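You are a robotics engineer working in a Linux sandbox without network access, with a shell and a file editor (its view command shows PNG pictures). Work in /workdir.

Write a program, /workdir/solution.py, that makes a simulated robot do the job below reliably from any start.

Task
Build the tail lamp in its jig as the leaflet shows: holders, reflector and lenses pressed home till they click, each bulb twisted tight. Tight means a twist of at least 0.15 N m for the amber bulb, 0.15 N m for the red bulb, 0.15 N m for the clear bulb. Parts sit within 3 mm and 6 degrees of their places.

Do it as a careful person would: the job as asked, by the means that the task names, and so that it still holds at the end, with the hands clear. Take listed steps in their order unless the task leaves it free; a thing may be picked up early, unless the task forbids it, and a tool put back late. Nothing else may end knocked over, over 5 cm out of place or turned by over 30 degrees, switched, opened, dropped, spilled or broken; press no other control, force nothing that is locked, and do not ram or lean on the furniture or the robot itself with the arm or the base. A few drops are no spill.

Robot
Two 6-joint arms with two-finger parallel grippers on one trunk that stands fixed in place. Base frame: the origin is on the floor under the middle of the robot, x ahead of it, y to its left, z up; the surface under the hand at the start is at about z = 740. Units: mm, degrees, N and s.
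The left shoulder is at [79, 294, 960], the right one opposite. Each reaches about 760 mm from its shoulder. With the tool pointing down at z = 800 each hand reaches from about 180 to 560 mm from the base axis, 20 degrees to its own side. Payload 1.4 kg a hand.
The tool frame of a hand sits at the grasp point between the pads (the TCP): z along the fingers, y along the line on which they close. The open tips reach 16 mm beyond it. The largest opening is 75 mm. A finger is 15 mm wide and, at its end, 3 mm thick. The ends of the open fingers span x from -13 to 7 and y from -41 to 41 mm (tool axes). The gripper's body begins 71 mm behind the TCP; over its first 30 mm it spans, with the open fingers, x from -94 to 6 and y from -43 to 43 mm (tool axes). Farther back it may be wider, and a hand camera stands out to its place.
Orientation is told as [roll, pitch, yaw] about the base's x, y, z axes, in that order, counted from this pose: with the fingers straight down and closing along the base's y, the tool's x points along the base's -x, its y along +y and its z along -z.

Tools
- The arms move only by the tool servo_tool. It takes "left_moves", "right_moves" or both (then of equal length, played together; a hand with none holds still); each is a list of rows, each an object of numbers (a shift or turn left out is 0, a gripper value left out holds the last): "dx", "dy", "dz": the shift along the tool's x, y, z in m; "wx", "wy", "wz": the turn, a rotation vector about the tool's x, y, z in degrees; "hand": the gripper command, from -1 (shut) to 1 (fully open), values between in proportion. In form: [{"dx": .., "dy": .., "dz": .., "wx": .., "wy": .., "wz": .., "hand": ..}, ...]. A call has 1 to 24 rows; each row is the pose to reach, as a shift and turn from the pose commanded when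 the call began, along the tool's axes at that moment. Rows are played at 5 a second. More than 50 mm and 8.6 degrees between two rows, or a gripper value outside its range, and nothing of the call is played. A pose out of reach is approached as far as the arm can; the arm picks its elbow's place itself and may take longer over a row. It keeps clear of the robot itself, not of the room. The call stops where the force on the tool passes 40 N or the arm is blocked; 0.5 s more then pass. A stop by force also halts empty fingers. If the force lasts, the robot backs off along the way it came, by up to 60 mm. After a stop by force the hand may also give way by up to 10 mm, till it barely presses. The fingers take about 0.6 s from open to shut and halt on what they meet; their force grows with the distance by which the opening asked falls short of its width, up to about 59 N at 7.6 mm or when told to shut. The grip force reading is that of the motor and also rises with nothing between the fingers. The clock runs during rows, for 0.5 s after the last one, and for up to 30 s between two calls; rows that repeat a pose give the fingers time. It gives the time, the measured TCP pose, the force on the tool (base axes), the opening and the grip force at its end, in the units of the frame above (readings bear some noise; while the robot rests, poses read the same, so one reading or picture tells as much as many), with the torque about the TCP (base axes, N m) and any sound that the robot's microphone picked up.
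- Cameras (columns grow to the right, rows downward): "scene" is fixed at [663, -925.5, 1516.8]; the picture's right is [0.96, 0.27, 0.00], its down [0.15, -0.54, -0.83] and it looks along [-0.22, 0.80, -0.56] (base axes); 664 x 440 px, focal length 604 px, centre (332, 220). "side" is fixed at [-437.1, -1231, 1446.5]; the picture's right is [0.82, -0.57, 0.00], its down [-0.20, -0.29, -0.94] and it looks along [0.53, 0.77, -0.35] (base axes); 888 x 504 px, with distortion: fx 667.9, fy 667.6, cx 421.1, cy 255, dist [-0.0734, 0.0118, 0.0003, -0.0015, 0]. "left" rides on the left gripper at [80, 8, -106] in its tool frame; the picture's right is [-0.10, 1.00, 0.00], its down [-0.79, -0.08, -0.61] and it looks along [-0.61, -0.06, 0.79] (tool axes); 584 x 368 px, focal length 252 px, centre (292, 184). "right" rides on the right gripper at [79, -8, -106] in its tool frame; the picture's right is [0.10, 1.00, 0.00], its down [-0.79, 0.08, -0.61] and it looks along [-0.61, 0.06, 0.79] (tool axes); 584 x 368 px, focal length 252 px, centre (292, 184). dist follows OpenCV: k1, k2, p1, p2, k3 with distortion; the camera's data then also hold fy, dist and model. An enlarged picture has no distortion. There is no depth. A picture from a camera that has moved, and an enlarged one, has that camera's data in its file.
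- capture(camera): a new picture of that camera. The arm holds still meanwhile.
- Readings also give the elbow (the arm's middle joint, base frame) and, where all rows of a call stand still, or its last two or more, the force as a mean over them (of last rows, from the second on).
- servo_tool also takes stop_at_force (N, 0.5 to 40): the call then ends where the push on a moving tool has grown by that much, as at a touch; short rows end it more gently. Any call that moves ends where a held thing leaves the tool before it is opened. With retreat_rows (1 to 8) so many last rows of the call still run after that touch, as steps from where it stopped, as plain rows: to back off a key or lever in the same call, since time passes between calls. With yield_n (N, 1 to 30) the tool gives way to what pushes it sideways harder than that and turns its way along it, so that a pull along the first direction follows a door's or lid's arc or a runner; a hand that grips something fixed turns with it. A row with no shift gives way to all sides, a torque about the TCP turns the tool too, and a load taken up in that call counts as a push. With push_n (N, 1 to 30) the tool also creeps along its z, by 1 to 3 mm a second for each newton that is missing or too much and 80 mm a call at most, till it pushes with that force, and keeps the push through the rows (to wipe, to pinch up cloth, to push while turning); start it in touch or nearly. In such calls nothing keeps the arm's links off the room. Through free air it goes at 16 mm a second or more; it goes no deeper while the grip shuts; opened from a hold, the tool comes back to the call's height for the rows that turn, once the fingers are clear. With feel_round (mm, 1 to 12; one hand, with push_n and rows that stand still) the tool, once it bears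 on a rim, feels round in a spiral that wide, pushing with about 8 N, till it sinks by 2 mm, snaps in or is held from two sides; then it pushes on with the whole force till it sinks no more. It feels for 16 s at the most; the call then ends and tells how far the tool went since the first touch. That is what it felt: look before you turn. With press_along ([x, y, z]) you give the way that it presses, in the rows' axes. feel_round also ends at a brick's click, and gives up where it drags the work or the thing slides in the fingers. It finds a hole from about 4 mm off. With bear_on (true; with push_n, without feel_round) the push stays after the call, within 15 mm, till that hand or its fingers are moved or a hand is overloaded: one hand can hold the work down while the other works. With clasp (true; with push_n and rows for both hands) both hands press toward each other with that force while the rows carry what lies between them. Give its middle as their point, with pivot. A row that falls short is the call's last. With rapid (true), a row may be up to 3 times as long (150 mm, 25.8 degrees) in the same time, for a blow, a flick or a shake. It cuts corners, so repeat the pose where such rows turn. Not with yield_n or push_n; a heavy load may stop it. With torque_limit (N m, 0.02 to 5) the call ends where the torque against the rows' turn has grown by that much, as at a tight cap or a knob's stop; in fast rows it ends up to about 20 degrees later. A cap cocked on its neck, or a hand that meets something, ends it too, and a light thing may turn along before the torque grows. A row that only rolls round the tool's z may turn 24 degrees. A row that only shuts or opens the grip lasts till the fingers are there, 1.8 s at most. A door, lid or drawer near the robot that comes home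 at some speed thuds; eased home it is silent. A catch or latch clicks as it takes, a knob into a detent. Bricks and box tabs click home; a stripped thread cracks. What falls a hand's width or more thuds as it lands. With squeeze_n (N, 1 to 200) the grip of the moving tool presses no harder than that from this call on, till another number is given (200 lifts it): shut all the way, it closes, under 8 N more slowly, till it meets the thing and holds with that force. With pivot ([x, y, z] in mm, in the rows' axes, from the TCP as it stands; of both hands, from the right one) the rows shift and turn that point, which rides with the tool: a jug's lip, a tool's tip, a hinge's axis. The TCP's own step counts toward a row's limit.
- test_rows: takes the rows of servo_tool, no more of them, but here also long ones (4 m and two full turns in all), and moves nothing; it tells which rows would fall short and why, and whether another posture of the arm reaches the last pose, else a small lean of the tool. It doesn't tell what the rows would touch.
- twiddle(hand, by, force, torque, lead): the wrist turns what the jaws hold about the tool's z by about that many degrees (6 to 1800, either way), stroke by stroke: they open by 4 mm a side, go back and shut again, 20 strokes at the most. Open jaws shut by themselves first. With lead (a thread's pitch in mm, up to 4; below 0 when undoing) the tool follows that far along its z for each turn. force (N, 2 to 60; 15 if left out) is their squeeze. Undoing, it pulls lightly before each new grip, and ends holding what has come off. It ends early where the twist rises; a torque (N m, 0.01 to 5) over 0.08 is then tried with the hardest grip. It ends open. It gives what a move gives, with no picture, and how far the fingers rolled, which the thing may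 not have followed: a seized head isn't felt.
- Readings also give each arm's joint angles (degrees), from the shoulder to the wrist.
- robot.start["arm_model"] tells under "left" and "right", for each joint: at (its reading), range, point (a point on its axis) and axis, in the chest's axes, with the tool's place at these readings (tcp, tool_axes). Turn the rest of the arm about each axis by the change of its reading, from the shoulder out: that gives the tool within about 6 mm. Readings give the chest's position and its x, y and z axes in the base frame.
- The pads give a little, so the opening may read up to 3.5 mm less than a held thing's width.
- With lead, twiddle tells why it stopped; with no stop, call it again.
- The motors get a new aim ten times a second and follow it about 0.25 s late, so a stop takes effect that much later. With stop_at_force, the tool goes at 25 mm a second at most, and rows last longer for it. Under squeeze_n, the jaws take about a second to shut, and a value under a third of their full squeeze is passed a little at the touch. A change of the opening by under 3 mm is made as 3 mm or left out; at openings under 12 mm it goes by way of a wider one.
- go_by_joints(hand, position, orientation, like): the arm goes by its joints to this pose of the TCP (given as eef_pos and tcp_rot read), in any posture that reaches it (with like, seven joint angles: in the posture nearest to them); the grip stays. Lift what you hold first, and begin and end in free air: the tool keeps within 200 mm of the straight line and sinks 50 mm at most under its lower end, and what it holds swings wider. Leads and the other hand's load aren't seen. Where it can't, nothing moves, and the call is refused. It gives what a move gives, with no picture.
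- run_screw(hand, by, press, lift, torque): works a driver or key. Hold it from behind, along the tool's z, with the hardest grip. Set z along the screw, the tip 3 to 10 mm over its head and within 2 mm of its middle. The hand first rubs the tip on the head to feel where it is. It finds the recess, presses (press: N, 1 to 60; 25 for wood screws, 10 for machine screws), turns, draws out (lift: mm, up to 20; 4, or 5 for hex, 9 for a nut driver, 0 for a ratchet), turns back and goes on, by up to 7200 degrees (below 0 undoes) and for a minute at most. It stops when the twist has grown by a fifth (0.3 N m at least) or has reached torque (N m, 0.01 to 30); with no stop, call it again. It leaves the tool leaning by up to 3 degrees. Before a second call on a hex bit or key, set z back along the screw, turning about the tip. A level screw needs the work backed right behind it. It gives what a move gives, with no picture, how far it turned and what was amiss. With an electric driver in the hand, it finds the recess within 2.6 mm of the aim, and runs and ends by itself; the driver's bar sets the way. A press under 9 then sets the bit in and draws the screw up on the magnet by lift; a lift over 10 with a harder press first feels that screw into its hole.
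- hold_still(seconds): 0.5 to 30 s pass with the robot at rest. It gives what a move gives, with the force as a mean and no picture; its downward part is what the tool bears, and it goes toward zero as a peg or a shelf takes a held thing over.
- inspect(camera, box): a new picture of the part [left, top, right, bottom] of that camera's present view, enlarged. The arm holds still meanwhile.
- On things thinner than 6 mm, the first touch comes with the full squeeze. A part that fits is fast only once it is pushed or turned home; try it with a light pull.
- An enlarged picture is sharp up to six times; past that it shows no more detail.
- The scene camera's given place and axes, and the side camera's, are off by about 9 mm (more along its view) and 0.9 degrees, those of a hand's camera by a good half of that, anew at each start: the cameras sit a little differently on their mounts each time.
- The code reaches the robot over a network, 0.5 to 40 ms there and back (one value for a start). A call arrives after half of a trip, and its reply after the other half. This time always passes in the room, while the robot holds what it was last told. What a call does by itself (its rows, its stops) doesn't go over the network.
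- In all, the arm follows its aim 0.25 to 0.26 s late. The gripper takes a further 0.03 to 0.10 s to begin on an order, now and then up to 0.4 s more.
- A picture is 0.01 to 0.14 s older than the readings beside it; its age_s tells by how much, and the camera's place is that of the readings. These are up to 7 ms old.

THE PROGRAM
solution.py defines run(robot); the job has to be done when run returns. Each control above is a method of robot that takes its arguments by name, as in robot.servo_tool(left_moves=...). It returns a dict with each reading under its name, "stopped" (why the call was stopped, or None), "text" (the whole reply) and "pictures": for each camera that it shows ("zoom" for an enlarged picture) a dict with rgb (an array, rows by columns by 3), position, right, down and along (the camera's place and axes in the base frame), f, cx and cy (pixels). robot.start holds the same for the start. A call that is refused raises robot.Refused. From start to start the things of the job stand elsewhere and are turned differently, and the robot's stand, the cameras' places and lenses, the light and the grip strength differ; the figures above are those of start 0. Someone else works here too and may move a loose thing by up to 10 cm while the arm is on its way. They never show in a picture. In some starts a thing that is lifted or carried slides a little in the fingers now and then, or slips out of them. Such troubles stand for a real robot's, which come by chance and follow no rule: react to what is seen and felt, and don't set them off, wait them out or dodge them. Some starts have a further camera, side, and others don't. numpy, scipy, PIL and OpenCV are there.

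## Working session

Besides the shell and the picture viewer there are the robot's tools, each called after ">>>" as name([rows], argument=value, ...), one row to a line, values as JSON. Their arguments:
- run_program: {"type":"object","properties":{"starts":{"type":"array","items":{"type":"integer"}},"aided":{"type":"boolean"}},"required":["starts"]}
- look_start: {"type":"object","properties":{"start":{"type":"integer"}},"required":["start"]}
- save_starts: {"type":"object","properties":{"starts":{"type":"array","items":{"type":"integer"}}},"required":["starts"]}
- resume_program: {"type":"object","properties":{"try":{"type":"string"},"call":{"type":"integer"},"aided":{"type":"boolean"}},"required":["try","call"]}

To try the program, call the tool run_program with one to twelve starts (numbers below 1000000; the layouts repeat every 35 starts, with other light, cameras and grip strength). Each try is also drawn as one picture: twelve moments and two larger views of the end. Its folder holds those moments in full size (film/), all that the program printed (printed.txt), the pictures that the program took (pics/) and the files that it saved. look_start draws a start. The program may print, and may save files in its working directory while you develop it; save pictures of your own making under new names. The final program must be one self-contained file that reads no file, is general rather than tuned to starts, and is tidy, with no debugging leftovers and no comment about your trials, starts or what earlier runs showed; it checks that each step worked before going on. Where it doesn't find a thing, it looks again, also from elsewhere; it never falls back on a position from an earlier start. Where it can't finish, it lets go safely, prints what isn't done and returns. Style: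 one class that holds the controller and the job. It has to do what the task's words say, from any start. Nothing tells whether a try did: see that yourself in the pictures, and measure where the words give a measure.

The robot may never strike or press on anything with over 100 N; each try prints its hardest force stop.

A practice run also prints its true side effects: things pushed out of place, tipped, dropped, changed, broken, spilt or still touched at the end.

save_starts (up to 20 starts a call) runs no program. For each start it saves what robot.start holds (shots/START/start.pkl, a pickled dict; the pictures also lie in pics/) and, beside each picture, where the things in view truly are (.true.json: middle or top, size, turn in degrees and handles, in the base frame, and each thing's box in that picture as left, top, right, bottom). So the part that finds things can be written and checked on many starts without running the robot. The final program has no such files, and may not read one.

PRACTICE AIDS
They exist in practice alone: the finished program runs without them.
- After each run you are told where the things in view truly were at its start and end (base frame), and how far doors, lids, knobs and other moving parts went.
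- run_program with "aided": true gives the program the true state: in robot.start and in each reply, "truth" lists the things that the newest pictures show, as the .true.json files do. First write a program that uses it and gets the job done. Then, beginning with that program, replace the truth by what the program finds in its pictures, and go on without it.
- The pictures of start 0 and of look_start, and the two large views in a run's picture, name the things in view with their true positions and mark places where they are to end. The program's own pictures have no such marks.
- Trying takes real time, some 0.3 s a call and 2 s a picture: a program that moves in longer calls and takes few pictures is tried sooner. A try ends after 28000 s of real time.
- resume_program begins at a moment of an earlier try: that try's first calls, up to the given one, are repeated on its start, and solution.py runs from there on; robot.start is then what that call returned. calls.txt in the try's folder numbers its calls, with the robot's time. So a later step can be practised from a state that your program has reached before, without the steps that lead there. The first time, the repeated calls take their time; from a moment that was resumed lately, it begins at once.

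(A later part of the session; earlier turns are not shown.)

```bash
cd /workdir; cat src/15_things.py src/20_arms.py
```

```text
# ---------------------------------------------------------------- colours and things

# Ranges of log(red / green), log(blue / green) and log(brightness), all against the bench top.
COLOURS = {
    "brown": ((.12, .55), (-.4, .15), (-2.2, -.45)),
    "black": ((-.2, .1), (-.05, .5), (-4, -.7)),
    "wood": ((.1, .4), (-.6, -.12), (-1, .4)),
    "white": ((-.15, .05), (.07, .4), (-.6, 1)),
    "pale": ((-.15, .1), (-.15, .3), (-.5, 1)),
    "green": ((-2, -.25), (-1.2, .1), (-2.5, .5)),
    "blue": ((-2, -.15), (.35, 2), (-2.5, .5)),
    "yellow": ((0, .3), (-4, -.62), (-2, .6)),
    "amber": ((.33, .8), (-4, -.62), (-2, .6)),
    "red": ((.58, 3), (-.25, .6), (-2.5, .5)),
    "clear": ((-.2, .04), (.06, .3), (-.65, 1)),
    "metal": ((-.2, .1), (.03, .3), (-1, 1)),
    "amber glass": ((.09, .65), (-1.6, -.085), (-1.3, .6)),
    "red glass": ((.1, 1.6), (-.09, .2), (-1.6, .5)),
    "clear glass": ((-.2, .02), (.03, .3), (-.7, 1)),
}


# How the parts go in, in the leaflet's order: the heights over its seat at which a part clears the rim and at
# which it catches, its play to the sides, and the gap that the jaws have room to open by.
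FITS = {"housing": Record(entry=11, catch=0, play=3.6, gap=JAW_GAP, clicks=False),
        "holder": Record(entry=12, catch=6, play=3.2, gap=2.6, clicks=True),
        "bulb": Record(entry=12, catch=-1, play=3.2, gap=JAW_GAP, clicks=False),
        "reflector": Record(entry=4, catch=1, play=2, gap=3, clicks=True),
        "lens": Record(entry=6, catch=1, play=2, gap=3, clicks=True)}


def alike(one, other):
    """Whether two colours can be taken for each other."""
    return all(a[0] < b[1] - .05 and b[0] < a[1] - .05 for a, b in zip(COLOURS[one], COLOURS[other]))


def make_thing(kind, colour, shape, symmetry, tilts=(0,)):
    """symmetry tells in how many turns about its z it looks the same; 0 stands for round."""
    corners = np.vstack([body.corners for body in shape.solids])
    middle = (corners.min(0) + corners.max(0)) / 2
    rests = []
    for tilt in tilts:
        T = turn(1, tilt) @ shift(*-middle)
        rests.append(shift(z=-apply(T, corners)[:, 2].min()) @ T)
    return Record(kind=kind, colour=colour, shape=shape, symmetry=symmetry, rests=rests, corners=corners,
                  middle=middle, radius=norm(corners - middle, axis=1).max(), T=None, home=False, aside=False,
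                  tries=0)


def make_grasps(thing, holds, floor, leans):
    """The ways to hold a thing.  Each has the tool's poses in the thing's axes for all turns that don't show.

    A hold gives the point that comes between the pads, the turn of the jaws, the width there and a
    cost.  Coming from above, the fingers stay higher on the thing than floor."""
    turns = turn(2, np.linspace(0, 360, thing.symmetry or 24, endpoint=False))
    grasps = []
    for point, spin, width, cost in holds:
        for lean in leans:
            G = shift(*point) @ turn(2, spin) @ turn(1, lean) @ pose(axes=DOWN) @ shift(*-PAD)
            if abs(lean) < 75:
                G = shift(z=max(floor - apply(G, hand_points(width)[:36])[:, 2].min(), 0)) @ G
            grasps.append(Record(poses=turns @ G, point=point, width=width, lean=lean, cost=cost))
    return grasps


def list_things():
    things = {"jig": make_thing("jig", "brown", jig_shape(), 1),
              "leaflet": make_thing("leaflet", "white", leaflet_shape(), 1),
              "board": make_thing("board", "wood", board_shape(), 1),
              "housing": make_thing("housing", "black", housing_shape(), 1)}
    for colour in LAMP_COLOURS:
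        things[colour + " lens"] = make_thing("lens", colour + " glass", lens_shape(colour), 4)
    for colour in HOLDER_COLOURS:
        things[colour + " holder"] = make_thing("holder", colour, holder_shape(colour), 0, (0, 101.6, 88, 180))
    things["reflector"] = make_thing("reflector", "red", reflector_shape(), 2)
    for colour in LAMP_COLOURS:
        things[colour + " bulb"] = make_thing("bulb", colour, bulb_shape(colour), 0, (81,))
    ways = {"housing": ([((x, 0, 10), spin, 57.6, abs(x) / 30) for x in (0, -30, 30) for spin in (0, 180)],
                        2.5, range(-36, 37, 12)),
            "holder": ([((0, 0, 25), 0, 25.6, 0)], 19, range(-120, 121, 6)),
            "bulb": ([((0, 0, GLOBE_Z), 0, 2 * GLOBE_R, 0)], 0, range(-96, 97, 6)),
            "reflector": ([((0, 0, 10), 0, 45.6, 0), ((0, 0, 10), 90, 30, .3)], 5.3, range(-48, 49, 12)),
            "lens": ([((0, 0, 38), 0, 56, 0)], 0, range(-48, 49, 12))}
    for name, thing in things.items():
        thing.name = name
        if thing.kind in ways:
            thing.grasps = make_grasps(thing, *ways[thing.kind])
    return things


def middle_of(thing):
    return apply(thing.T, thing.middle)


def painted(view, thing, T):
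    """For each of a thing's colours, the pixels that would show it."""
    labels, names, eye = np.zeros(view.size[::-1], np.uint8), [None], apply(inv(T), view.T[:3, 3])
    patches = [p for p in thing.shape.patches if p.colour and (hasattr(p, "planes") or eye[2] > p.corners[0, 2])]
    to_camera = inv(view.T) @ T
    for patch in sorted(patches, key=lambda p: round(p.corners.mean(0) @ T[2, :3], 2)):
        if patch.colour not in names:
            names.append(patch.colour)
        fill(labels, project(view, apply(to_camera, patch.corners)), names.index(patch.colour))
    return {name: labels == k for k, name in enumerate(names) if name}


def covered(view, T, points):
    """The pixels behind the hull of those points that lie before the camera."""
    area, X = np.zeros(view.size[::-1], np.uint8), apply(inv(view.T) @ T, points)
    if (X[:, 2] > 20).any():
        fill(area, project(view, X[X[:, 2] > 20]))
    return area > 0


def grown(mask, by):
    return cv2.dilate(mask.astype(np.uint8), np.ones((2 * by + 1, 2 * by + 1), np.uint8)) > 0


class TailLampJob:
    """The controller of both arms and the job."""

    def __init__(self, robot):
        self.robot, self.reading = robot, robot.start
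        self.chest = np.array(robot.start["chest position"], float)
        self.shoulder = {h: self.chest + np.r_[robot.start["arm_model"][h]["point"][0][:2], 0] for h in SIDE}
        self.joint_offset = {h: np.zeros(6) for h in SIDE}
        self.arm_offset = {h: np.zeros(3) for h in SIDE}
        self.mount = {h: camera_mount(h) for h in SIDE}
        self.wanted = {h: self.read_pose(h) for h in SIDE}
        self.commanded = dict(self.wanted)
        self.sense = {h: np.zeros(6) for h in SIDE}
        self.tint = {h: np.ones(3) for h in SIDE}
        self.held = {h: None for h in SIDE}
        self.heard, self.taken, self.failed = [], [], []
        self.sightings, self.solved = [], np.zeros(30)
        self.things = list_things()
        self.jig, self.housing = self.things["jig"], self.things["housing"]

    # ------------------------------------------------------------ kinematics

    def links(self, hand, q):
        """arm_links for the true arm at the motors' angles q."""
        return arm_links(hand, self.shoulder[hand] + self.arm_offset[hand], q + self.joint_offset[hand])

    def joints_for(self, hand, T):
        """The motors' angles that put the tool truly at the poses T."""
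        return arm_joints(hand, self.shoulder[hand] + self.arm_offset[hand], T) - self.joint_offset[hand]

    def bulk(self, hand, T, points):
        """Points of the hand and points round the wrist at the true tool poses T."""
        _, _, end, wrist = self.links(hand, self.joints_for(hand, T))
        centre = T[..., :3, 3] - T[..., :3, :3] @ WRIST_TO_TCP
        balls = np.stack([end, centre, centre - 50 * wrist[..., 0], centre + 55 * wrist[..., 0]], -2)
        balls = balls[..., None, :] + 42 * np.vstack([np.eye(3), -np.eye(3)])
        return np.concatenate([apply(T, points), balls.reshape(T.shape[:-2] + (24, 3))], -2)

    def margin(self, hand, T):
        """About how many degrees the arm keeps from its joints' ends and its trunk at the true tool poses T."""
        q = self.joints_for(hand, T)
        inside = np.minimum(q - JOINT_LOW, JOINT_HIGH - q).min(-1)
        stretch = q[..., 2] + self.joint_offset[hand][2] - JOINT_LOW[2] + 4
        x, y, z = np.moveaxis(self.bulk(hand, T, HAND_CORNERS) - self.chest, -1, 0)
        trunk = np.minimum.reduce([np.maximum(x - 161, z + 99), np.maximum(x - 145, np.abs(y) - 15),
                                   np.maximum(np.hypot(x - 60, np.abs(y) - 300) - 73, z - 84)]).min(-1)
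        return np.minimum.reduce([inside, stretch, trunk / 2.5 + 2])

    def read_pose(self, hand):
        axes = Rotation.from_euler("xyz", self.reading[hand + "_tcp_rot"], degrees=True).as_matrix()
        return pose(self.reading[hand + "_eef_pos"], axes @ DOWN)

    def true_pose(self, hand, T):
        return self.links(hand, arm_joints(hand, self.shoulder[hand], T))[0]

    def motor_pose(self, hand, T):
        return arm_links(hand, self.shoulder[hand], self.joints_for(hand, T))[0]

    def tool(self, hand):
        """Where the tool truly is."""
        return self.true_pose(hand, self.read_pose(hand))

    def aim(self, hand):
        """Where the tool is truly meant to be."""
        return self.true_pose(hand, self.wanted[hand])

    def width(self, hand):
        return self.reading[hand + "_width"]

    # ------------------------------------------------------------ moving

    def call(self, name, **arguments):
        reply = getattr(self.robot, name)(**arguments)
        if "clock" in reply:
            self.reading = reply
            self.heard += [line for line in reply["text"].splitlines() if line.startswith("heard")]
        return reply

    def play(self, hand, path, opening=None, rest=0, stride=40., load=0, **options):
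        """Moves through the true tool poses of a path.  Gives the reason if it was stopped.

        Each joint is commanded ahead by the angle that its friction holds it back, and by the angle
        that it gives when the pads bear straight down with the load."""
        shoulder, wanted = self.shoulder[hand], self.wanted[hand]
        poses = subdivide(wanted, [self.motor_pose(hand, T) for T in path], stride, 7.2)
        ahead, q = [], arm_joints(hand, shoulder, wanted)
        for T in poses:
            q, before = arm_joints(hand, shoulder, T), q
            self.sense[hand] = np.clip(self.sense[hand] + (q - before) / .08, -1, 1)
            heights = (arm_links(hand, shoulder, q + np.eye(7, 6) / 100)[0] @ np.r_[PAD, 1])[:, 2]
            torques = load * np.degrees(heights[6] - heights[:6]) / 10
            ahead.append(arm_links(hand, shoulder, q + FRICTION * self.sense[hand] + torques / STIFFNESS)[0])
        ahead = subdivide(self.commanded[hand], ahead, 49, 8.5)
        ahead += (ahead or [self.commanded[hand]])[-1:] * rest
        self.wanted[hand], stopped = (poses or [wanted])[-1], None
        for first in range(0, len(ahead), 24):
            rows = self.rows(hand, ahead[first:first + 24], opening)
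            reply = self.call("servo_tool", **{hand + "_moves": rows}, **options)
            self.commanded[hand] = ahead[first:first + 24][-1]
            stopped = reply["stopped"] or ("out of reach" if "out of reach" in reply["text"] else None)
            if stopped:
                break
        if stopped or rest > 1:
            self.take_stock(hand, stopped)
        return stopped

    def rows(self, hand, poses, opening=None):
        steps = between(self.commanded[hand], np.array(poses)) * (.001, .001, .001, 1, 1, 1)
        grip = {} if opening is None else {"hand": float(np.clip(2 * opening / FULL_OPEN - 1, -1, 1))}
        return [dict(zip(("dx", "dy", "dz", "wx", "wy", "wz"), d), **grip) for d in steps.tolist()]

    def in_reach(self, hand, path):
        """Asks the robot whether it can follow a path of true tool poses."""
        poses = self.motor_pose(hand, np.array(path)[::-(len(path) // 25 + 1)][::-1])
        return "fall short" not in self.call("test_rows", **{hand + "_moves": self.rows(hand, poses)})["text"]

    def take_stock(self, hand, slack=True):
        """Goes on from where the arm has come to rest."""
        self.wanted[hand] = self.read_pose(hand)
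        self.sense[hand] = self.sense[hand] * (not slack)
        q = arm_joints(hand, self.shoulder[hand], self.wanted[hand])
        self.commanded[hand] = arm_links(hand, self.shoulder[hand], q + FRICTION * self.sense[hand])[0]

    def joint_path(self, hand, start, goal):
        a, b = self.joints_for(hand, start), self.joints_for(hand, goal)
        d = between(start, goal)
        n = int(max(np.abs(b - a).max() / 7, norm(d[3:]) / 7, norm(d[:3]) / 34)) + 1
        return self.links(hand, a + (b - a) * np.arange(1, n + 1)[:, None] / n)[0]

    # ------------------------------------------------------------ pictures

    def picture(self, hand, points=None, pad=1.15):
        """A picture from a hand's camera, enlarged to the given points if there are any."""
        shown = self.robot.start["pictures"][hand]
        size = np.array(shown["rgb"].shape[1::-1])
        box = None
        if points is not None:
            whole = Record(f=shown["f"], centre=np.array([shown["cx"], shown["cy"]]))
            u = np.clip(project(whole, apply(inv(self.tool(hand) @ self.mount[hand]), points)), 0, size)
            half = size / 2 * max((np.ptp(u, axis=0) / size).max() * pad, .2)
            if half[0] < .45 * size[0]:
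                middle = np.clip((u.min(0) + u.max(0)) / 2, half, size - half)
                box = [int(v) for v in np.r_[middle - half, middle + half].round()]
        if box:
            shot = self.call("inspect", camera=hand, box=box)["pictures"]["zoom"]
        else:
            shot = self.call("capture", camera=hand)["pictures"][hand]
        return self.make_view(hand, shot, self.width(hand))

    def make_view(self, hand, shot, width):
        axes = Rotation.from_matrix(np.array([shot["right"], shot["down"], shot["along"]]).T).as_matrix()
        rgb = np.asarray(shot["rgb"])
        view = Record(hand=hand, rgb=rgb, f=shot["f"], centre=np.array([shot["cx"], shot["cy"]]) - .5,
                      size=np.array(rgb.shape[1::-1]), width=width, colours={},
                      smooth=cv2.GaussianBlur(rgb.astype(np.float32), (0, 0), .6 + shot["f"] / 2000),
                      joints=arm_joints(hand, self.shoulder[hand], pose(shot["position"], axes) @ inv(camera_mount(hand))))
        self.place_view(view)
        return view

    def place_view(self, view):
        """Sets a view's camera pose and the mask of the hand itself from the present calibration."""
        view.T = self.links(view.hand, view.joints)[0] @ self.mount[view.hand]
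        mask, to_camera = np.zeros(view.size[::-1], np.uint8), inv(self.mount[view.hand])
        sections = ((16.5, -5, 3.2), (1, -19, 6.2), (-11, -30, 8.5), (-45, -70, 23.5), (-66, -90, 25))
        for s in (-1, 1):
            for pair in zip(sections, sections[1:]):
                corners = [(x, s * (view.width / 2 + y), z) for z, back, thick in pair
                           for x, y in ((back, 0), (6.5, 0), (6.5, thick))]
                fill(mask, project(view, apply(to_camera, corners)))
        fill(mask, project(view, apply(to_camera, np.vstack([rect(50, 63, z, -43) for z in (-62, -100)]))))
        grow = 2 * int(1.5 + view.f / 250) + 1
        view.mask = cv2.dilate(mask, np.ones((grow, grow), np.uint8)) > 0

    def viewpoint(self, hand, point, distance, yaw, pitch, roll=0, raised=16):
        """The tool pose that puts a point so many degrees above the middle of the picture."""
        axes = about(2, yaw) @ about(1, pitch) @ about(0, roll) @ DOWN
        sight = self.mount[hand] @ turn(0, raised) @ (0, 0, distance, 1)
        return pose(point - axes @ sight[:3], axes)
```

```bash
cd /workdir; cat src/30_sight.py src/40_room.py
```

```text
    # ------------------------------------------------------------ finding things

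    def colour_map(self, view, colour):
        """How surely each pixel has a colour, from 0 to 1."""
        if not view.colours:
            log = np.log((view.smooth + 5) / self.tint[view.hand]).astype(np.float32)
            view.colours[None] = (log[..., 0] - log[..., 1], log[..., 2] - log[..., 1], log.mean(2))
        if colour not in view.colours:
            inside = [np.minimum(value - low, high - value) / soft + .5
                      for value, (low, high), soft in zip(view.colours[None], COLOURS[colour], (.04, .04, .25))]
            view.colours[colour] = np.clip(np.minimum.reduce(inside), 0, 1)
        return view.colours[colour]

    def balance(self, view):
        """Takes the bench top's colour from a picture that shows mostly the bench."""
        seen = view.smooth[~view.mask] + 5
        seen = seen[seen.sum(1) > np.percentile(seen.sum(1), 35)]
        self.tint[view.hand] = np.median(seen, axis=0)
        view.colours.clear()

    def known(self, *but):
        return [t for t in self.things.values()
                if t.T is not None and all(t is not other for other in but + tuple(self.held.values()))]

    def support(self, thing, spot):
        """The height of what a thing at this spot stands on."""
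        height = BENCH_Z
        if thing.kind not in ("jig", "board", "leaflet"):
            for other in self.known(thing):
                if other.kind in ("jig", "board", "housing"):
                    base = other.shape.solids[0].corners
                    if (np.abs(apply(inv(other.T), np.r_[spot[:2], other.T[2, 3]])[:2]) < base.max(0)[:2]).all():
                        height = max(height, apply(other.T, base)[:, 2].max())
        return height

    def blind(self, view, thing):
        """The pixels that tell nothing about a thing: the hand, other things and all but the bench."""
        out = view.mask.copy()
        if thing is not self.jig:
            out |= ~covered(view, self.jig.T, [(x, y, z) for x in np.linspace(*BENCH_X, 25)
                                               for y in np.linspace(*BENCH_Y, 25) for z in (-JIG_TOP, 30)])
        for other in self.known(thing):
            if other.kind == "leaflet":
                out |= grown(covered(view, other.T, other.shape.edges[:, :3]), int(view.f / 40))
            elif apply(inv(view.T) @ other.T, other.corners)[:, 2].min() > 20:
                for colour, area in painted(view, other, other.T).items():
                    if colour not in ("brown", "wood", "black") or alike(colour, thing.colour):
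                        out |= grown(area, int(1.5 + view.f / 250))
        return out

    def blobs(self, view, thing, blind):
        """Patches of a thing's colour as (promise, pixel), the likeliest first."""
        found = ((self.colour_map(view, thing.colour) > .5) & ~blind).astype(np.uint8)
        found = cv2.morphologyEx(found, cv2.MORPH_OPEN, np.ones((3, 3), np.uint8))
        found = cv2.morphologyEx(found, cv2.MORPH_CLOSE, np.ones((5, 5), np.uint8))
        _, _, stats, centres = cv2.connectedComponentsWithStats(found)
        out = []
        for k in np.argsort(-stats[1:, cv2.CC_STAT_AREA])[:10] + 1:
            spot = on_plane(view, centres[k], BENCH_Z + thing.rests[0][2, 3] + thing.middle[2])
            outline = pixels(view, shift(*spot[:2], BENCH_Z) @ thing.rests[0], thing.corners)
            ratio = stats[k, cv2.CC_STAT_AREA] / max(cv2.contourArea(cv2.convexHull(outline.astype(np.float32))), 1)
            distance = norm(spot - view.T[:3, 3])
            if ratio > .1 and distance < 900:
                out.append((min(ratio / .7, 1, 1.5 / ratio) / (distance + 300), centres[k]))
        return sorted(out, key=lambda blob: -blob[0])

    def match(self, view, thing, pixel, blind, again=2):
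        """The few resting poses near a pixel that cover a thing's colours best."""
        height = apply(thing.rests[0], thing.middle)[2]
        floor = self.support(thing, on_plane(view, pixel, BENCH_Z + 5 + height))
        spot = on_plane(view, pixel, floor + height)
        scale = 24 * apply(inv(view.T), spot)[2] / (thing.radius * view.f)
        warp = np.c_[scale * np.eye(2), 56 - scale * np.asarray(pixel)]
        small = Record(T=view.T, f=view.f * scale, centre=(view.centre - pixel) * scale + 38, size=np.array([76, 76]))
        evidence, tried = {}, []
        for colour in {p.colour for p in thing.shape.patches} & set(COLOURS):
            vote = ((2 * self.colour_map(view, colour) - .9) * ~blind).astype(np.float32)
            evidence[colour] = cv2.warpAffine(cv2.GaussianBlur(vote, (0, 0), max(.4 / scale, .3)), warp, (112, 112))
        for r, rest in enumerate(thing.rests):
            upright = abs(rest[2, 2]) > .9
            span = 360 if not upright else 360 / thing.symmetry if thing.symmetry else 1
            for yaw in np.arange(0, span, 15 if thing.radius < 60 else 6):
                T = shift(*spot[:2], floor) @ turn(2, yaw) @ rest
                score = sum(cv2.matchTemplate(evidence[colour], area.astype(np.float32), cv2.TM_CCORR)
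                            for colour, area in painted(small, thing, T).items() if colour in evidence)
                _, best, _, corner = cv2.minMaxLoc(score)
                moved = on_plane(view, pixel + (np.array(corner) - 18) / scale, spot[2])
                tried.append((best, r, shift(*(moved - spot)) @ T))
        tried.sort(key=lambda entry: -entry[0])
        chosen = [tried[0][1:]]
        for score, r, T in tried:
            same = [other for k, other in chosen if k == r]
            if score > .75 * tried[0][0] and len(same) < 3 and all(self.apart(thing, T, U)[1] > 40 for U in same):
                chosen.append((r, T))
        better = pixels(view, chosen[0][1], thing.middle)
        if again and norm(better - pixel) * scale > (2 if thing.radius > 60 else 8):
            return self.match(view, thing, better, blind, again - 1)
        return [T for _, T in chosen]

    @staticmethod
    def apart(thing, A, B):
        """The distance and the angle between two poses of a thing, but for turns that don't show."""
        distance = norm(apply(A, thing.middle) - apply(B, thing.middle))
        if not thing.symmetry:
            return distance, angle_between(A[:3, 2], B[:3, 2])
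        return distance, min(norm(between(A @ turn(2, 360 * k / thing.symmetry), B)[3:])
                             for k in range(thing.symmetry))

    @staticmethod
    def spread(thing, T, across, up, tilt, yaw):
        """The covariance of a thing's pose from deviations of its middle in the base's axes."""
        J = carried(pose(thing.middle, T[:3, :3].T))
        return J @ np.diag(np.square([across, across, up, tilt, tilt, yaw])) @ J.T

    def agreement(self, view, thing, T, blind):
        """How well the colours agree with a thing at T, from 0 to 1, and how much of it shows."""
        X = apply(inv(view.T) @ T, thing.corners)
        outline = project(view, X).astype(np.float32)
        size = max(cv2.contourArea(cv2.convexHull(outline)), 1)
        rim = int(np.sqrt(size) / 7) + 2
        low, high = np.clip([outline.min(0) - rim, outline.max(0) + rim + 1], 0, view.size).astype(int)
        if X[:, 2].min() < 20 or (high - low).min() < 4:
            return 0., 0.
        window = np.s_[low[1]:high[1], low[0]:high[0]]
        areas = painted(Record(T=view.T, f=view.f, centre=view.centre - low, size=high - low), thing, T)
        whole, open_ = np.logical_or.reduce(list(areas.values())), ~blind[window]
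        right = sum((self.colour_map(view, colour)[window] if colour in COLOURS else area)[area & open_].sum()
                    for colour, area in areas.items())
        spilt = self.colour_map(view, thing.colour)[window][grown(whole, rim) & ~grown(whole, 1) & open_].sum()
        shown = (whole & open_).sum()
        return right / (shown + spilt + 1), min(shown / size, 1.)

    def settle(self, view, thing, T, slack=1.):
        """Fits a thing that rests at about T."""
        depth = max(apply(inv(view.T) @ T, thing.middle)[2], 50)
        T = shift(z=self.support(thing, apply(T, thing.middle)) - apply(T, thing.corners)[:, 2].min()) @ T
        return fit_edges(view, thing.shape, T, self.spread(thing, T, 15, slack, slack, 15),
                         max(thing.radius / 14, 3.5) * view.f / depth, view.mask)

    def find(self, thing, views, near=None, slack=1., tries=5):
        """The fit of a thing that agrees best with these views, if need be within 120 mm of a point."""
        blinds, fits = [self.blind(view, thing) for view in views], []
        blobs = [(promise, k, pixel) for k, view in enumerate(views)
                 for promise, pixel in self.blobs(view, thing, blinds[k])
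                 if near is None or norm(on_plane(view, pixel, near[2]) - near) < 120 + thing.radius]
        for _, k, pixel in sorted(blobs, key=lambda blob: -blob[0])[:tries]:
            for T in self.match(views[k], thing, pixel, blinds[k]):
                fit = self.settle(views[k], thing, T, slack)
                if fit:
                    colour, shown = np.array([self.agreement(v, thing, fit.T, b) for v, b in zip(views, blinds)]).T
                    fit.colour, fit.view = colour @ shown / max(shown.sum(), .7), views[k]
                    fit.quality = fit.colour * fit.found
                    fits.append(fit)
        return max(fits, key=lambda fit: fit.quality * np.sqrt(fit.hits.sum()) * (1 if fit.T[2, 2] > -.5 else .8), default=None)

    def find_leaflet(self, views):
        """Finds the leaflet's lower edge, beyond the jig, in a plan of the bench made from the views."""
        leaflet, edge = self.things["leaflet"], np.inf
        slope = leaflet.corners[:, 2].max() / leaflet.corners[:, 1].max()
        x, y = np.meshgrid(np.arange(-480, 481, 4.), np.arange(20, 441, 4.))
        strip = np.full((17, 121), -1, np.float32)
        strip[9:, 8:-8] = 1
        frames = [self.jig.T @ shift(z=-JIG_TOP) @ turn(2, yaw) for yaw in range(-24, 25, 2)]
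        for _ in range(2):
            tried = []
            for frame in frames:
                votes = np.zeros(x.shape, np.float32)
                for view in views:
                    X = apply(inv(view.T) @ frame, np.stack([x, y, slope * np.clip(y - edge, 0, 40)], -1))
                    vote = ((2 * self.colour_map(view, "white") - 1) * ~view.mask).astype(np.float32)
                    votes += cv2.remap(vote, project(view, X).astype(np.float32), None, cv2.INTER_LINEAR) * (X[..., 2] > 50)
                _, score, _, (i, j) = cv2.minMaxLoc(cv2.matchTemplate(np.clip(votes, -1, 1), strip, cv2.TM_CCORR))
                tried.append((score, x[0, i + 60], y[j + 9, 0] - 2, frame))
            score, middle, edge, frame = max(tried, key=lambda entry: entry[0])
            frames = [frame]
        if score > .35 * strip.size:
            leaflet.T = frame @ shift(middle, edge)

    # ------------------------------------------------------------ calibration

    def sight_fingers(self, view):
        """Notes where the camera sees its own fingers."""
        hand = view.hand
        tool, J = view.T @ inv(camera_mount(hand)), carried(camera_mount(hand))
        cov, nothing = J @ np.diag(np.square(MOUNT_SPREAD)) @ J.T, np.zeros_like(view.mask)
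        starts = [view.T @ shift(x, y, z) @ inv(camera_mount(hand))
                  for x in (-5, 5) for y in (-5, 5) for z in (-10, 0, 10)]
        fits = [fit_edges(view, finger_shape(view.width), tool, cov, view.f / 22, nothing, T) for T in starts]
        fit = max(filter(None, fits), key=lambda fit: fit.found, default=None)
        if fit and fit.found > .5:
            self.note(view, fit, (.6, .6, .6, .5, .5, .5), False)

    def note(self, view, fit, noise, of_jig):
        """Keeps a sighting of the jig or the fingers for the calibration."""
        cov = inv(fit.information + 1e-6 * np.eye(6)) + np.diag(np.square(noise))
        self.sightings.append(Record(hand=view.hand, joints=view.joints, seen=inv(view.T) @ fit.T, of_jig=of_jig,
                                     weight=np.linalg.cholesky(inv(cov)).T))
        self.calibrate()
        self.place_view(view)

    def calibrate(self):
        """Solves for both arms' joint offsets and shifts, their cameras' seats and the jig's place."""
        def arm(hand, x):
            """Fifteen unknowns make an arm; it is nearly true at a usual pose before its shoulder."""
            shoulder = self.shoulder[hand]
            usual = pose(shoulder + (280, 0, -100), DOWN)
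            bent = arm_links(hand, shoulder, arm_joints(hand, shoulder, usual) + x[..., :6])[0]
            return x[..., :6], x[..., 12:] + (usual - bent)[..., :3, 3], camera_mount(hand) @ step(x[..., 6:12])

        def jig_at(x):
            return shift(z=BENCH_Z + JIG_TOP) @ step(x[..., [0, 1, 0, 0, 0, 2]] * (1, 1, 0, 0, 0, 1))

        def misses(X):
            out = [X[:, :30] / np.tile(np.r_[JOINT_SPREAD, MOUNT_SPREAD, 3, 3, 3], 2), (X[:, 30:] - x[30:]) / 200]
            for k, hand in enumerate(SIDE):
                joints, offset, mount = arm(hand, X[:, 15 * k:15 * k + 15])
                for s in (s for s in self.sightings if s.hand == hand):
                    tool = arm_links(hand, self.shoulder[hand] + offset, s.joints + joints)[0]
                    miss = between(mount @ s.seen, inv(tool) @ jig_at(X[:, 30:]) if s.of_jig else np.eye(4)) @ s.weight.T
                    out.append(miss / (1 + miss[0] @ miss[0] / 40) ** .5)
            return np.hstack(out)

        jig = np.eye(4) if self.jig.T is None else self.jig.T
        x = np.r_[self.solved, jig[:2, 3], np.degrees(np.arctan2(jig[1, 0], jig[0, 0]))]
        for _ in range(20):
            m = misses(x + np.vstack([np.zeros(33), 1e-4 * np.eye(33)]))
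            change = np.linalg.lstsq((m[1:] - m[0]).T / 1e-4, -m[0], rcond=None)[0]
            x = x + change
            if np.abs(change).max() < .02:
                break
        self.solved = x[:30]
        for k, hand in enumerate(SIDE):
            self.joint_offset[hand], self.arm_offset[hand], self.mount[hand] = arm(hand, x[15 * k:15 * k + 15])
        if self.jig.T is not None:
            self.jig.T = jig_at(x[30:])

    # ------------------------------------------------------------ keeping clear

    def relief(self, *but, floor=0):
        """Height maps of the bench and all that stands on it, by how many mm they are widened."""
        heights = np.full(MAP_CELLS, BENCH_Z + floor, np.float32)
        for thing in self.known(*but):
            for body in thing.shape.solids:
                corners = apply(thing.T, body.corners)
                cells = (corners[:, :2] - MAP_CORNER) / CELL
                area = np.zeros(MAP_CELLS, np.uint8)
                fill(area, cells[:, ::-1] - .5)
                i, j = np.nonzero(area)
                top = corners[:, 2].max()
                if thing.kind == "leaflet":
                    depth = apply(inv(thing.T), np.c_[(np.c_[i, j] + .5) * CELL + MAP_CORNER, i * 0 + BENCH_Z])[:, 1]
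                    top = BENCH_Z + (top - BENCH_Z) * ramp(depth, -8, body.corners[:, 1].max() - 8)
                heights[i, j] = np.maximum(heights[i, j], top)
        if self.jig.T is not None:
            heights[:, int((self.jig.T[1, 3] - BENCH_X[0] - MAP_CORNER[1]) / CELL):] = 2000
        return {by: cv2.dilate(heights, cv2.getStructuringElement(cv2.MORPH_ELLIPSE, (by + 1, by + 1)))
                for by in (0, 2, 4, 8, 16)}

    @staticmethod
    def above(heights, points):
        """The least height of each set of points over a height map."""
        return (points[..., 2] - under(heights, points)).min(-1)

    def body_room(self, hand, T, width, relief):
        """How far the gripper's body and the wrist stay above the things and off the other arm."""
        points = hand_points(width)
        P = self.bulk(hand, T, points[points[:, 2] < -30])
        parked = np.maximum(np.maximum(SIDE[hand] * P[..., 1] + 230, P[..., 0] - 400), 940 - P[..., 2]).min(-1)
        return np.minimum(self.above(relief[16], P), parked)

    def path_room(self, hand, T, relief):
        """How far the hand and what it holds stay above the things at the tool poses T."""
        room = np.minimum(self.body_room(hand, T, self.width(hand), relief) - 8,
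                          self.above(relief[8], apply(T, hand_points(self.width(hand)))))
        thing = self.held[hand]
        if thing:
            room = np.minimum(room, self.above(relief[8], apply(T @ thing.grip, thing.shape.edges[::7, :3])))
        return room

    def ways(self, hand, goal, floor):
        """Paths to a tool pose: first the clear ones, from the lowest up, then the less clear ones."""
        start, relief, others = self.aim(hand), self.relief(floor=floor), []
        needed = min(5, self.margin(hand, np.array([start, goal])).min() - .5)
        for pull in (0, 60, -50, 130):
            for level in (0, 80, 95, 110, 130, 170, 230):
                ends = []
                for T in (start, goal):
                    inward = unit(np.r_[self.shoulder[hand][:2] - T[:2, 3], 0])
                    lifted = shift(*pull * inward[:2], max(BENCH_Z + level - T[2, 3], abs(pull) / 3)) @ T
                    ends += [lifted if self.margin(hand, lifted) > needed or not pull else shift(z=lifted[2, 3] - T[2, 3]) @ T]
                path = np.concatenate([ends[:1], self.joint_path(hand, *ends)])
                fine = np.array(subdivide(path[0], path, 12, 4))
                merit = min(self.path_room(hand, fine, relief).min() - 14, 0) + 5 * min(self.margin(hand, fine).min() - needed, 0)
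                path = [B for A, B in zip([start, *path], [*path, goal]) if norm(between(A, B)) > .05] or [goal]
                if merit == 0:
                    yield path
                else:
                    others.append((merit - len(others) / 10, path))
        yield from (path for _, path in sorted(others, key=lambda way: -way[0])[:5])

    def travel(self, hand, goal, opening=None, rest=1):
        """Brings the tool to a pose, with the other arm parked.  Tells whether it got there."""
        other = "right" if hand == "left" else "left"
        if norm(self.aim(other)[:3, 3] - self.parking(other)[:3, 3]) > 60 and norm(goal[:3, 3] - self.parking(hand)[:3, 3]) > 1:
            self.travel(other, self.parking(other), rest=0)
        for floor in (LENS_TOP - 10, LENS_TOP + 25):
            path = next((path for path in islice(self.ways(hand, goal, floor), 8) if self.in_reach(hand, path)), None)
            if path and not self.play(hand, path, opening, rest):
                return True
            if not path or self.held[hand] and not self.still_holds(hand):
                break
        self.failed += [goal] * 3
        return False

    def parking(self, hand):
        return pose(self.shoulder[hand] + (175, 30 * SIDE[hand], 35), DOWN)

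    def look(self, hand, point, distance, points=None, yaw=None, pitch=0, roll=0, opening=None):
        """Looks at a point from as near the wished side as can be reached."""
        radial = np.degrees(np.arctan2(*(point - self.shoulder[hand])[1::-1]))
        yaw = radial if yaw is None else yaw
        options = [(abs(dy) / 30 + abs(dp) / 15 + dd / 40 + abs(roll - r) / 15,
                    self.viewpoint(hand, point, distance + dd, yaw + dy, pitch + dp, r))
                   for dy in range(-90, 91, 15) for dp in (-30, -15, 0, 15, 30) for dd in (0, 35, 80, 140)
                   for r in {roll, 0}]
        T = np.array([T for _, T in options])
        cost = (np.array([c for c, _ in options]) + 2 * np.maximum(6 - self.margin(hand, T), 0)
                + np.maximum(22 - self.path_room(hand, T, self.relief(floor=LENS_TOP - 10)), 0))
        any(self.travel(hand, T[k], opening, 2) for k in cost.argsort()[:12:4])
        return self.picture(hand, points)
```

```bash
cd /workdir; cat src/45_plan.py src/50_survey.py src/60_handling.py
```

```text
    # ------------------------------------------------------------ planning

    def tool_costs(self, hand, T, width, relief):
        """How awkward it is to come down to the tool poses T with the jaws round so wide a thing."""
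        cost = np.full(T.shape[:-2], 99.)
        fit = (T[..., 2, 2] < -.42) & (np.abs(T[..., 2, 1]) < .3)
        margin = np.minimum(self.margin(hand, T[fit]), self.margin(hand, shift(z=HOVER) @ T[fit]))
        fit[fit] = margin > -1
        T, margin, opening = T[fit], margin[margin > -1], min(width + 2 * JAW_GAP, FULL_OPEN)
        if len(T):
            points = hand_points(opening)
            fingers, body = apply(T, points[points[:, 2] > -30]), apply(T, points[points[:, 2] < -30])
            cost[fit] = (2 * ramp(margin, 16, 4) + 20 * ramp(margin, 4, -1)
                         + (angle_between(T[:, :3, 2], (0, 0, -1)) / 30) ** 2 + 15 * np.abs(T[:, 2, 1])
                         + sum(weight * ramp(self.above(relief[by], fingers), 1, -4)
                               for by, weight in ((0, 25), (2, 6), (4, 2), (8, 1)))
                         + 25 * ramp(self.above(relief[4], body), 6, -4)
                         + 6 * ramp(self.body_room(hand, T, opening, relief), 14, -20)
                         + sum(3 * (norm(T[:, :2, 3] - F[:2, 3], axis=1) < 25) * ramp(norm(T[:, :3, :3] - F[:3, :3], axis=(1, 2)), 1.2, 0)
                               for F in self.failed))
        return cost

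    def grasp_costs(self, thing, places, relief):
        """For each place of a thing and each pair of hand and grasp, the least cost and its tool pose."""
        costs, poses = [], []
        for hand in SIDE:
            for grasp in thing.grasps:
                T = places[:, None] @ grasp.poses
                cost = self.tool_costs(hand, T, grasp.width, relief) + grasp.cost
                costs.append(cost.min(1))
                poses.append(T[np.arange(len(T)), cost.argmin(1)])
        return np.stack(costs, 1), np.stack(poses, 1)

    def free_places(self, thing, relief):
        """Resting poses of a thing on the open bench, each well apart from the other things."""
        x, y = np.meshgrid(np.arange(250, 621, 15.), self.jig.T[1, 3] + np.arange(-330, 331, 15.))
        spots = np.c_[x.ravel(), y.ravel(), np.full(x.size, BENCH_Z)]
        clear = cv2.distanceTransform((relief[0] < BENCH_Z + 1).astype(np.uint8), cv2.DIST_L2, 5) * CELL
        for spot in self.taken:
            spots = spots[norm(spots - spot, axis=1) > 45]
        turns = np.concatenate([turn(2, np.arange(0, 360 / thing.symmetry if thing.symmetry else 1, 15)
                                     if rest[2, 2] > .9 else np.arange(0, 360, 20)) @ rest for rest in thing.rests[:2]])
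        places = pose(spots)[:, None] @ turns
        room = under(clear, apply(places, thing.shape.edges[::len(thing.shape.edges) // 60, :3])).min(-1)
        merit = np.minimum(room.max(1), 60) - norm(spots[:, :2] - (400, 0), axis=1) / 15
        chosen = []
        while len(chosen) < 9 and merit.max() > -15:
            k = merit.argmax()
            chosen.append(places[k][room[k] > min(22, room[k].max() - 4)])
            merit[norm(spots - spots[k], axis=1) < 75] = -99
        return np.concatenate(chosen)

    def plan(self, thing):
        """The next move of a thing on the easiest way to its seat; a thing in the way goes aside."""
        aside = thing.aside
        relief, ways = self.relief(thing), [(hand, grasp) for hand in SIDE for grasp in thing.grasps]
        (take,), (tools,) = self.grasp_costs(thing, thing.T[None], relief)
        if self.holder_of(thing):
            take = np.array([0 if self.held[hand] is thing and grasp is thing.grasp else 999 for hand, grasp in ways])
        seat = self.seat(thing)
        (seating,), (seat_tools,) = self.grasp_costs(thing, seat[None], self.relief(*self.loose()) if aside else relief)
        best = (take + seating).argmin()
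        cost, place, release = (take + seating)[best] + 999 * aside, seat, seat_tools[best]
        if cost > REGRASP + 3:
            places = self.free_places(thing, relief)
            there, poses = self.grasp_costs(thing, places, relief)
            onward = seating
            for _ in range(3):
                by_bench = there + REGRASP + (there + onward).min(1)[:, None]
                onward = np.minimum(seating, by_bench.min(0))
            k, way = np.unravel_index((take + by_bench).argmin(), there.shape)
            if (take + by_bench)[k, way] < cost:
                best, cost, place, release = way, (take + by_bench)[k, way], places[k], poses[k, way]
        hand, grasp = ways[best]
        grip = inv(grasp.poses[0]) if self.holder_of(thing) else inv(tools[best]) @ thing.T
        return Record(hand=hand, grasp=grasp, grip=grip, release=release, cost=cost, final=place is seat)

    def holder_of(self, thing):
        """The hand that holds a thing, if any."""
        return next((hand for hand in SIDE if self.held[hand] is thing), None)

    def loose(self):
        return [t for t in self.things.values() if hasattr(t, "grasps") and not t.home]

    def seat(self, thing):
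        """Where a thing is to end."""
        if thing is self.housing:
            return self.jig.T.copy()
        frame = self.housing.T if self.housing.home else self.jig.T
        if thing.kind == "reflector":
            return frame @ shift(REFLECTOR_X, 0, DECK)
        colours = HOLDER_COLOURS if thing.kind == "holder" else LAMP_COLOURS
        height = {"holder": DECK - FLANGE, "bulb": DECK - FLANGE + HOLDER_TOP - BORE, "lens": DECK}[thing.kind]
        return frame @ shift(SOCKET_X[colours.index(thing.name.split()[0])], 0, height)

    # ------------------------------------------------------------ the survey

    def sight_jig(self, views):
        """Fits the jig in the best of these views and takes that into the calibration."""
        view, T, reach = views[0], self.jig.T, 8
        if sum(s.of_jig and s.hand == view.hand for s in self.sightings) < 4:
            fit = self.find(self.jig, views, slack=6, tries=3)
            if not fit or fit.quality < .3:
                return False
            view, T, reach = fit.view, fit.T, 5
        fit = fit_edges(view, self.jig.shape, T, self.spread(self.jig, T, 10, 10, 4, 4), reach, view.mask)
        if not fit or fit.found < .55 or fit.count < 100:
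            return False
        if self.jig.T is None:
            self.jig.T = fit.T
        self.note(view, fit, (.4, .4, .4, .15, .15, .15), True)
        return True

    def overlook(self, hand):
        """Views from high above that cover an arm's side of the bench."""
        s, views = SIDE[hand], []
        for x, y, yaw in ((270, 330, 0), (440, 330, 0), (440, 80, -15), (290, 20, -15)):
            self.travel(hand, pose((x, s * y, 960), about(2, s * yaw) @ DOWN), 0, 2)
            views.append(self.picture(hand))
        return views

    def get_bearings(self, hand):
        """Calibrates an arm and gives its views of the bench."""
        s, views = SIDE[hand], self.overlook(hand)
        self.balance(views[2])
        self.sight_jig(views)
        for view in views:
            self.place_view(view)
        if self.things["leaflet"].T is None:
            self.find_leaflet(views)
        for distance, yaw, pitch, roll in ((330, 0, 15, 0), (290, 45, 10, 0), (250, 10, -15, 20),
                                           (240, -10, 20, -20), (290, -50, 0, 0), (210, -10, 0, 0)):
            view = self.look(hand, self.jig.T[:3, 3], distance, None, s * yaw, pitch, s * roll)
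            self.sight_jig([view])
            views.append(view)
        return views

    def survey(self):
        """Calibrates both arms and finds all things."""
        for hand in SIDE:
            self.sight_fingers(self.make_view(hand, self.robot.start["pictures"][hand], self.width(hand)))
        views = [view for hand in SIDE for view in self.get_bearings(hand)]
        for view in views:
            self.place_view(view)
        self.find_leaflet(views)
        for thing in self.things.values():
            if thing.kind not in ("jig", "leaflet"):
                self.accept(thing, self.find(thing, views, slack=2), .1)

    @staticmethod
    def accept(thing, fit, least):
        """Takes a fit as a thing's pose if it is good enough.  Turns that don't show are left out."""
        if not fit or fit.quality < least:
            return False
        T = fit.T
        if not thing.symmetry:
            x, y, z = T[:3, 2]
            T = pose(T[:3, 3], about(2, np.degrees(np.arctan2(y, x))) @ about(1, angle_between((x, y, z), (0, 0, 1))))
        thing.T, thing.quality = T, fit.quality
        return True

    def surroundings(self, thing, by):
        return middle_of(thing) + (thing.radius + by) * np.vstack([np.eye(3)[:2], -np.eye(3)[:2], (0, 0, .4), (0, 0, -.4)])

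    def examine(self, thing, view):
        """The best fit of a thing near its last place, resting or leaning."""
        fit = self.find(thing, [view], middle_of(thing), tries=3)
        if fit and fit.quality < .6:
            leaning = self.find(thing, [view], apply(fit.T, thing.middle), slack=8, tries=2)
            if leaning and leaning.quality > 1.15 * fit.quality:
                return leaning
        return fit

    def locate(self, thing):
        """Finds a thing and its neighbours in a close look; searches the bench if it has gone."""
        for attempt in range(6):
            if thing.T is None and not self.search(thing):
                return False
            hand, spot = self.plan(thing).hand, middle_of(thing)
            radial = np.degrees(np.arctan2(*(spot - self.shoulder[hand])[1::-1]))
            view = self.look(hand, spot, max(185, 2.1 * thing.radius), self.surroundings(thing, 45),
                             radial + (0, 0, 45, -45, 80, -80)[attempt], 10, opening=FULL_OPEN)
            if self.accept(thing, self.examine(thing, view), .35 if attempt < 3 else .18):
                if norm(middle_of(thing) - spot) < 35:
                    for other in self.loose():
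                        if other is not thing and other.T is not None and norm(middle_of(other) - spot) < 75:
                            self.accept(other, self.find(other, [view], middle_of(other), tries=2), .4)
                    return True
            elif not self.accept(thing, self.find(thing, [self.picture(hand)], spot, slack=2), .15) and attempt % 2:
                thing.T = None
        return False

    def search(self, thing):
        """Looks over the whole bench for a thing."""
        views = []
        for hand in SIDE:
            views += self.overlook(hand)
            if self.accept(thing, self.find(thing, views, slack=2), .4):
                return True
        return self.accept(thing, self.find(thing, views, slack=4, tries=10), .1)

    # ------------------------------------------------------------ handling

    def steer(self, hand, goal, within=.7, opening=None, **options):
        """Moves the tool to a pose near by, and again if it rests too far from it."""
        for _ in range(4):
            stopped = self.play(hand, [goal], opening, 2, 14, **options)
            miss = between(self.tool(hand), goal)
            if stopped or norm(miss[:2]) < within and abs(miss[2]) < 2 * within and norm(miss[3:]) < 1.5 * within:
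                break
        return stopped

    def lower(self, hand, goal, force=10):
        """Goes straight down to a pose, or till something is met twice.  Gives the height that is left."""
        heights = []
        while len(heights) < 4 and self.play(hand, [goal], None, 2, 5, stop_at_force=force):
            heights.append(self.tool(hand)[2, 3])
            if len(heights) > 1 and heights[-2] - heights[-1] < 2.5:
                break
        return self.tool(hand)[2, 3] - goal[2, 3]

    def rise(self, hand, by, opening=None, stride=25):
        return self.play(hand, [shift(z=by) @ self.aim(hand)], opening, 0, stride)

    def jaws(self, hand, opening, squeeze=200):
        self.play(hand, [], opening, 1, squeeze_n=squeeze)

    def holds(self, hand, width):
        return -6 < self.width(hand) - width < 3

    def take(self, thing, move, squeeze):
        """Comes down on a thing from right over it and grips it.  Tells whether the hand then holds it."""
        hand, grasp = move.hand, thing.T @ inv(move.grip)
        opening = min(move.grasp.width + 2 * JAW_GAP, FULL_OPEN)
        self.steer(hand, shift(z=30) @ grasp, 1.5, opening)
        blocked = self.lower(hand, grasp) > 5
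        if not blocked:
            if norm(between(self.tool(hand), grasp)[:3]) > 1.8:
                self.steer(hand, grasp, 1.5, stop_at_force=10)
            self.jaws(hand, 0, squeeze)
        if blocked or not self.holds(hand, move.grasp.width):
            self.jaws(hand, opening)
            self.rise(hand, HOVER)
            self.failed.append(grasp)
            return False
        thing.grip = inv(self.tool(hand)) @ thing.T
        thing.grip = shift(y=-apply(thing.grip, move.grasp.point)[1]) @ thing.grip
        thing.width, thing.grasp, self.held[hand] = self.width(hand), move.grasp, thing
        return True

    def pick(self, thing, move):
        """Picks up a thing that has just been located, if it is still there."""
        hand, expected = move.hand, thing.T
        if not self.travel(hand, shift(z=HOVER) @ thing.T @ inv(move.grip), FULL_OPEN, 2):
            return False
        view = self.picture(hand, self.surroundings(thing, 22))
        fit = self.refit(view, thing, expected, self.spread(thing, expected, 2.5, 1.5, 2, 2), 4)
        if not fit or fit.quality < .45 * min(thing.quality, .6) or self.apart(thing, fit.T, expected)[0] > 8:
            return False
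        thing.T = self.untwisted(thing, fit.T, expected)
        if not self.take(thing, move, SQUEEZE):
            return False
        self.rise(hand, HOVER)
        return self.still_holds(hand)

    @staticmethod
    def untwisted(thing, T, like):
        """The pose T with such turns about its z as don't show, so as to be most like another."""
        D = inv(T) @ like
        spin = np.degrees(np.arctan2(D[1, 0] - D[0, 1], D[0, 0] + D[1, 1]))
        return T @ turn(2, round(spin * thing.symmetry / 360) * 360 / thing.symmetry if thing.symmetry else spin)

    def refit(self, view, thing, T, cov, reach):
        """Fits a thing that is expected within about reach mm of T, by the edges that nothing hides."""
        points, eye, held = apply(T, thing.shape.edges[:, :3]), view.T[:3, 3], self.held[view.hand]
        others = [(t, t.T) for t in self.known(thing, *getattr(thing, "members", ()))
                  if t.kind not in ("jig", "board", "leaflet")
                  and norm(middle_of(t) - apply(T, thing.middle)) < t.radius + thing.radius + 50]
        if held and held is not thing:
            others.append((held, view.T @ inv(self.mount[view.hand]) @ held.grip))
        shows, covers = np.ones(len(points), bool), view.mask.copy()
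        for other, place in others:
            bears = other.kind == "housing" and other is not held
            shows &= ~hidden(apply(inv(place), eye), apply(inv(place), points), other.shape.solids, .4 if bears else -1.5)
            if not bears:
                covers |= covered(view, place, other.corners)
        shape = Record(edges=thing.shape.edges[shows], solids=thing.shape.solids)
        depth = apply(inv(view.T) @ T, thing.middle)[2]
        fit = fit_edges(view, shape, T, cov, reach * view.f / max(depth, 100), view.mask)
        if fit:
            fit.colour, fit.shown = self.agreement(view, thing, fit.T, covers)
            fit.quality = fit.colour * fit.found
        return fit

    def still_holds(self, hand):
        """Whether the jaws are still round the thing; if not, notes where it was lost."""
        thing = self.held[hand]
        if thing and self.width(hand) < thing.width - 8:
            thing.T, self.held[hand] = self.tool(hand) @ thing.grip, None
            thing.T[2, 3] = BENCH_Z + 10
        return self.held[hand] is not None

    def check_grip(self, view):
        """Sees how the held thing sits between the fingers."""
        hand, thing = view.hand, self.held[view.hand]
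        tool = view.T @ inv(self.mount[hand])
        J, free = carried(inv(thing.grip) @ shift(*PAD)), 5 if thing.kind == "bulb" else 1.2
        cov = J @ np.diag(np.square([2.5, .8, 2, free, 4, free])) @ J.T
        fit = self.refit(view, thing, tool @ thing.grip, cov, 3)
        if fit:
            thing.grip = inv(tool) @ self.untwisted(thing, fit.T, tool @ thing.grip)
        return fit

    def upright(self, hand, place):
        """The tool's pose, as near to the present one as may be, that brings the held thing to a place."""
        thing = self.held[hand]
        return self.untwisted(thing, place, self.aim(hand) @ thing.grip) @ inv(thing.grip)

    def let_go(self, hand, gap=JAW_GAP):
        thing = self.held[hand]
        self.jaws(hand, min(thing.width + 2 * gap + 1, FULL_OPEN))
        thing.T, self.held[hand] = self.tool(hand) @ thing.grip, None
        self.rise(hand, HOVER - 15)

    def set_down(self, thing, move):
        """Puts the held thing on the bench; keeps it if something stands there."""
        hand, place = move.hand, move.release @ move.grip
        if not self.travel(hand, shift(z=HOVER) @ move.release, rest=2) or not self.still_holds(hand):
            return
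        self.check_grip(self.picture(hand, apply(self.tool(hand) @ thing.grip, thing.corners), 1.6))
        goal = self.upright(hand, place)
        self.steer(hand, shift(z=14) @ goal, 2.5, stop_at_force=8)
        if self.lower(hand, shift(z=-3) @ goal, 6) > 10:
            self.taken.append(np.r_[apply(place, thing.middle)[:2], BENCH_Z])
            self.rise(hand, HOVER)
        elif self.still_holds(hand):
            self.let_go(hand)
            thing.aside = False
```

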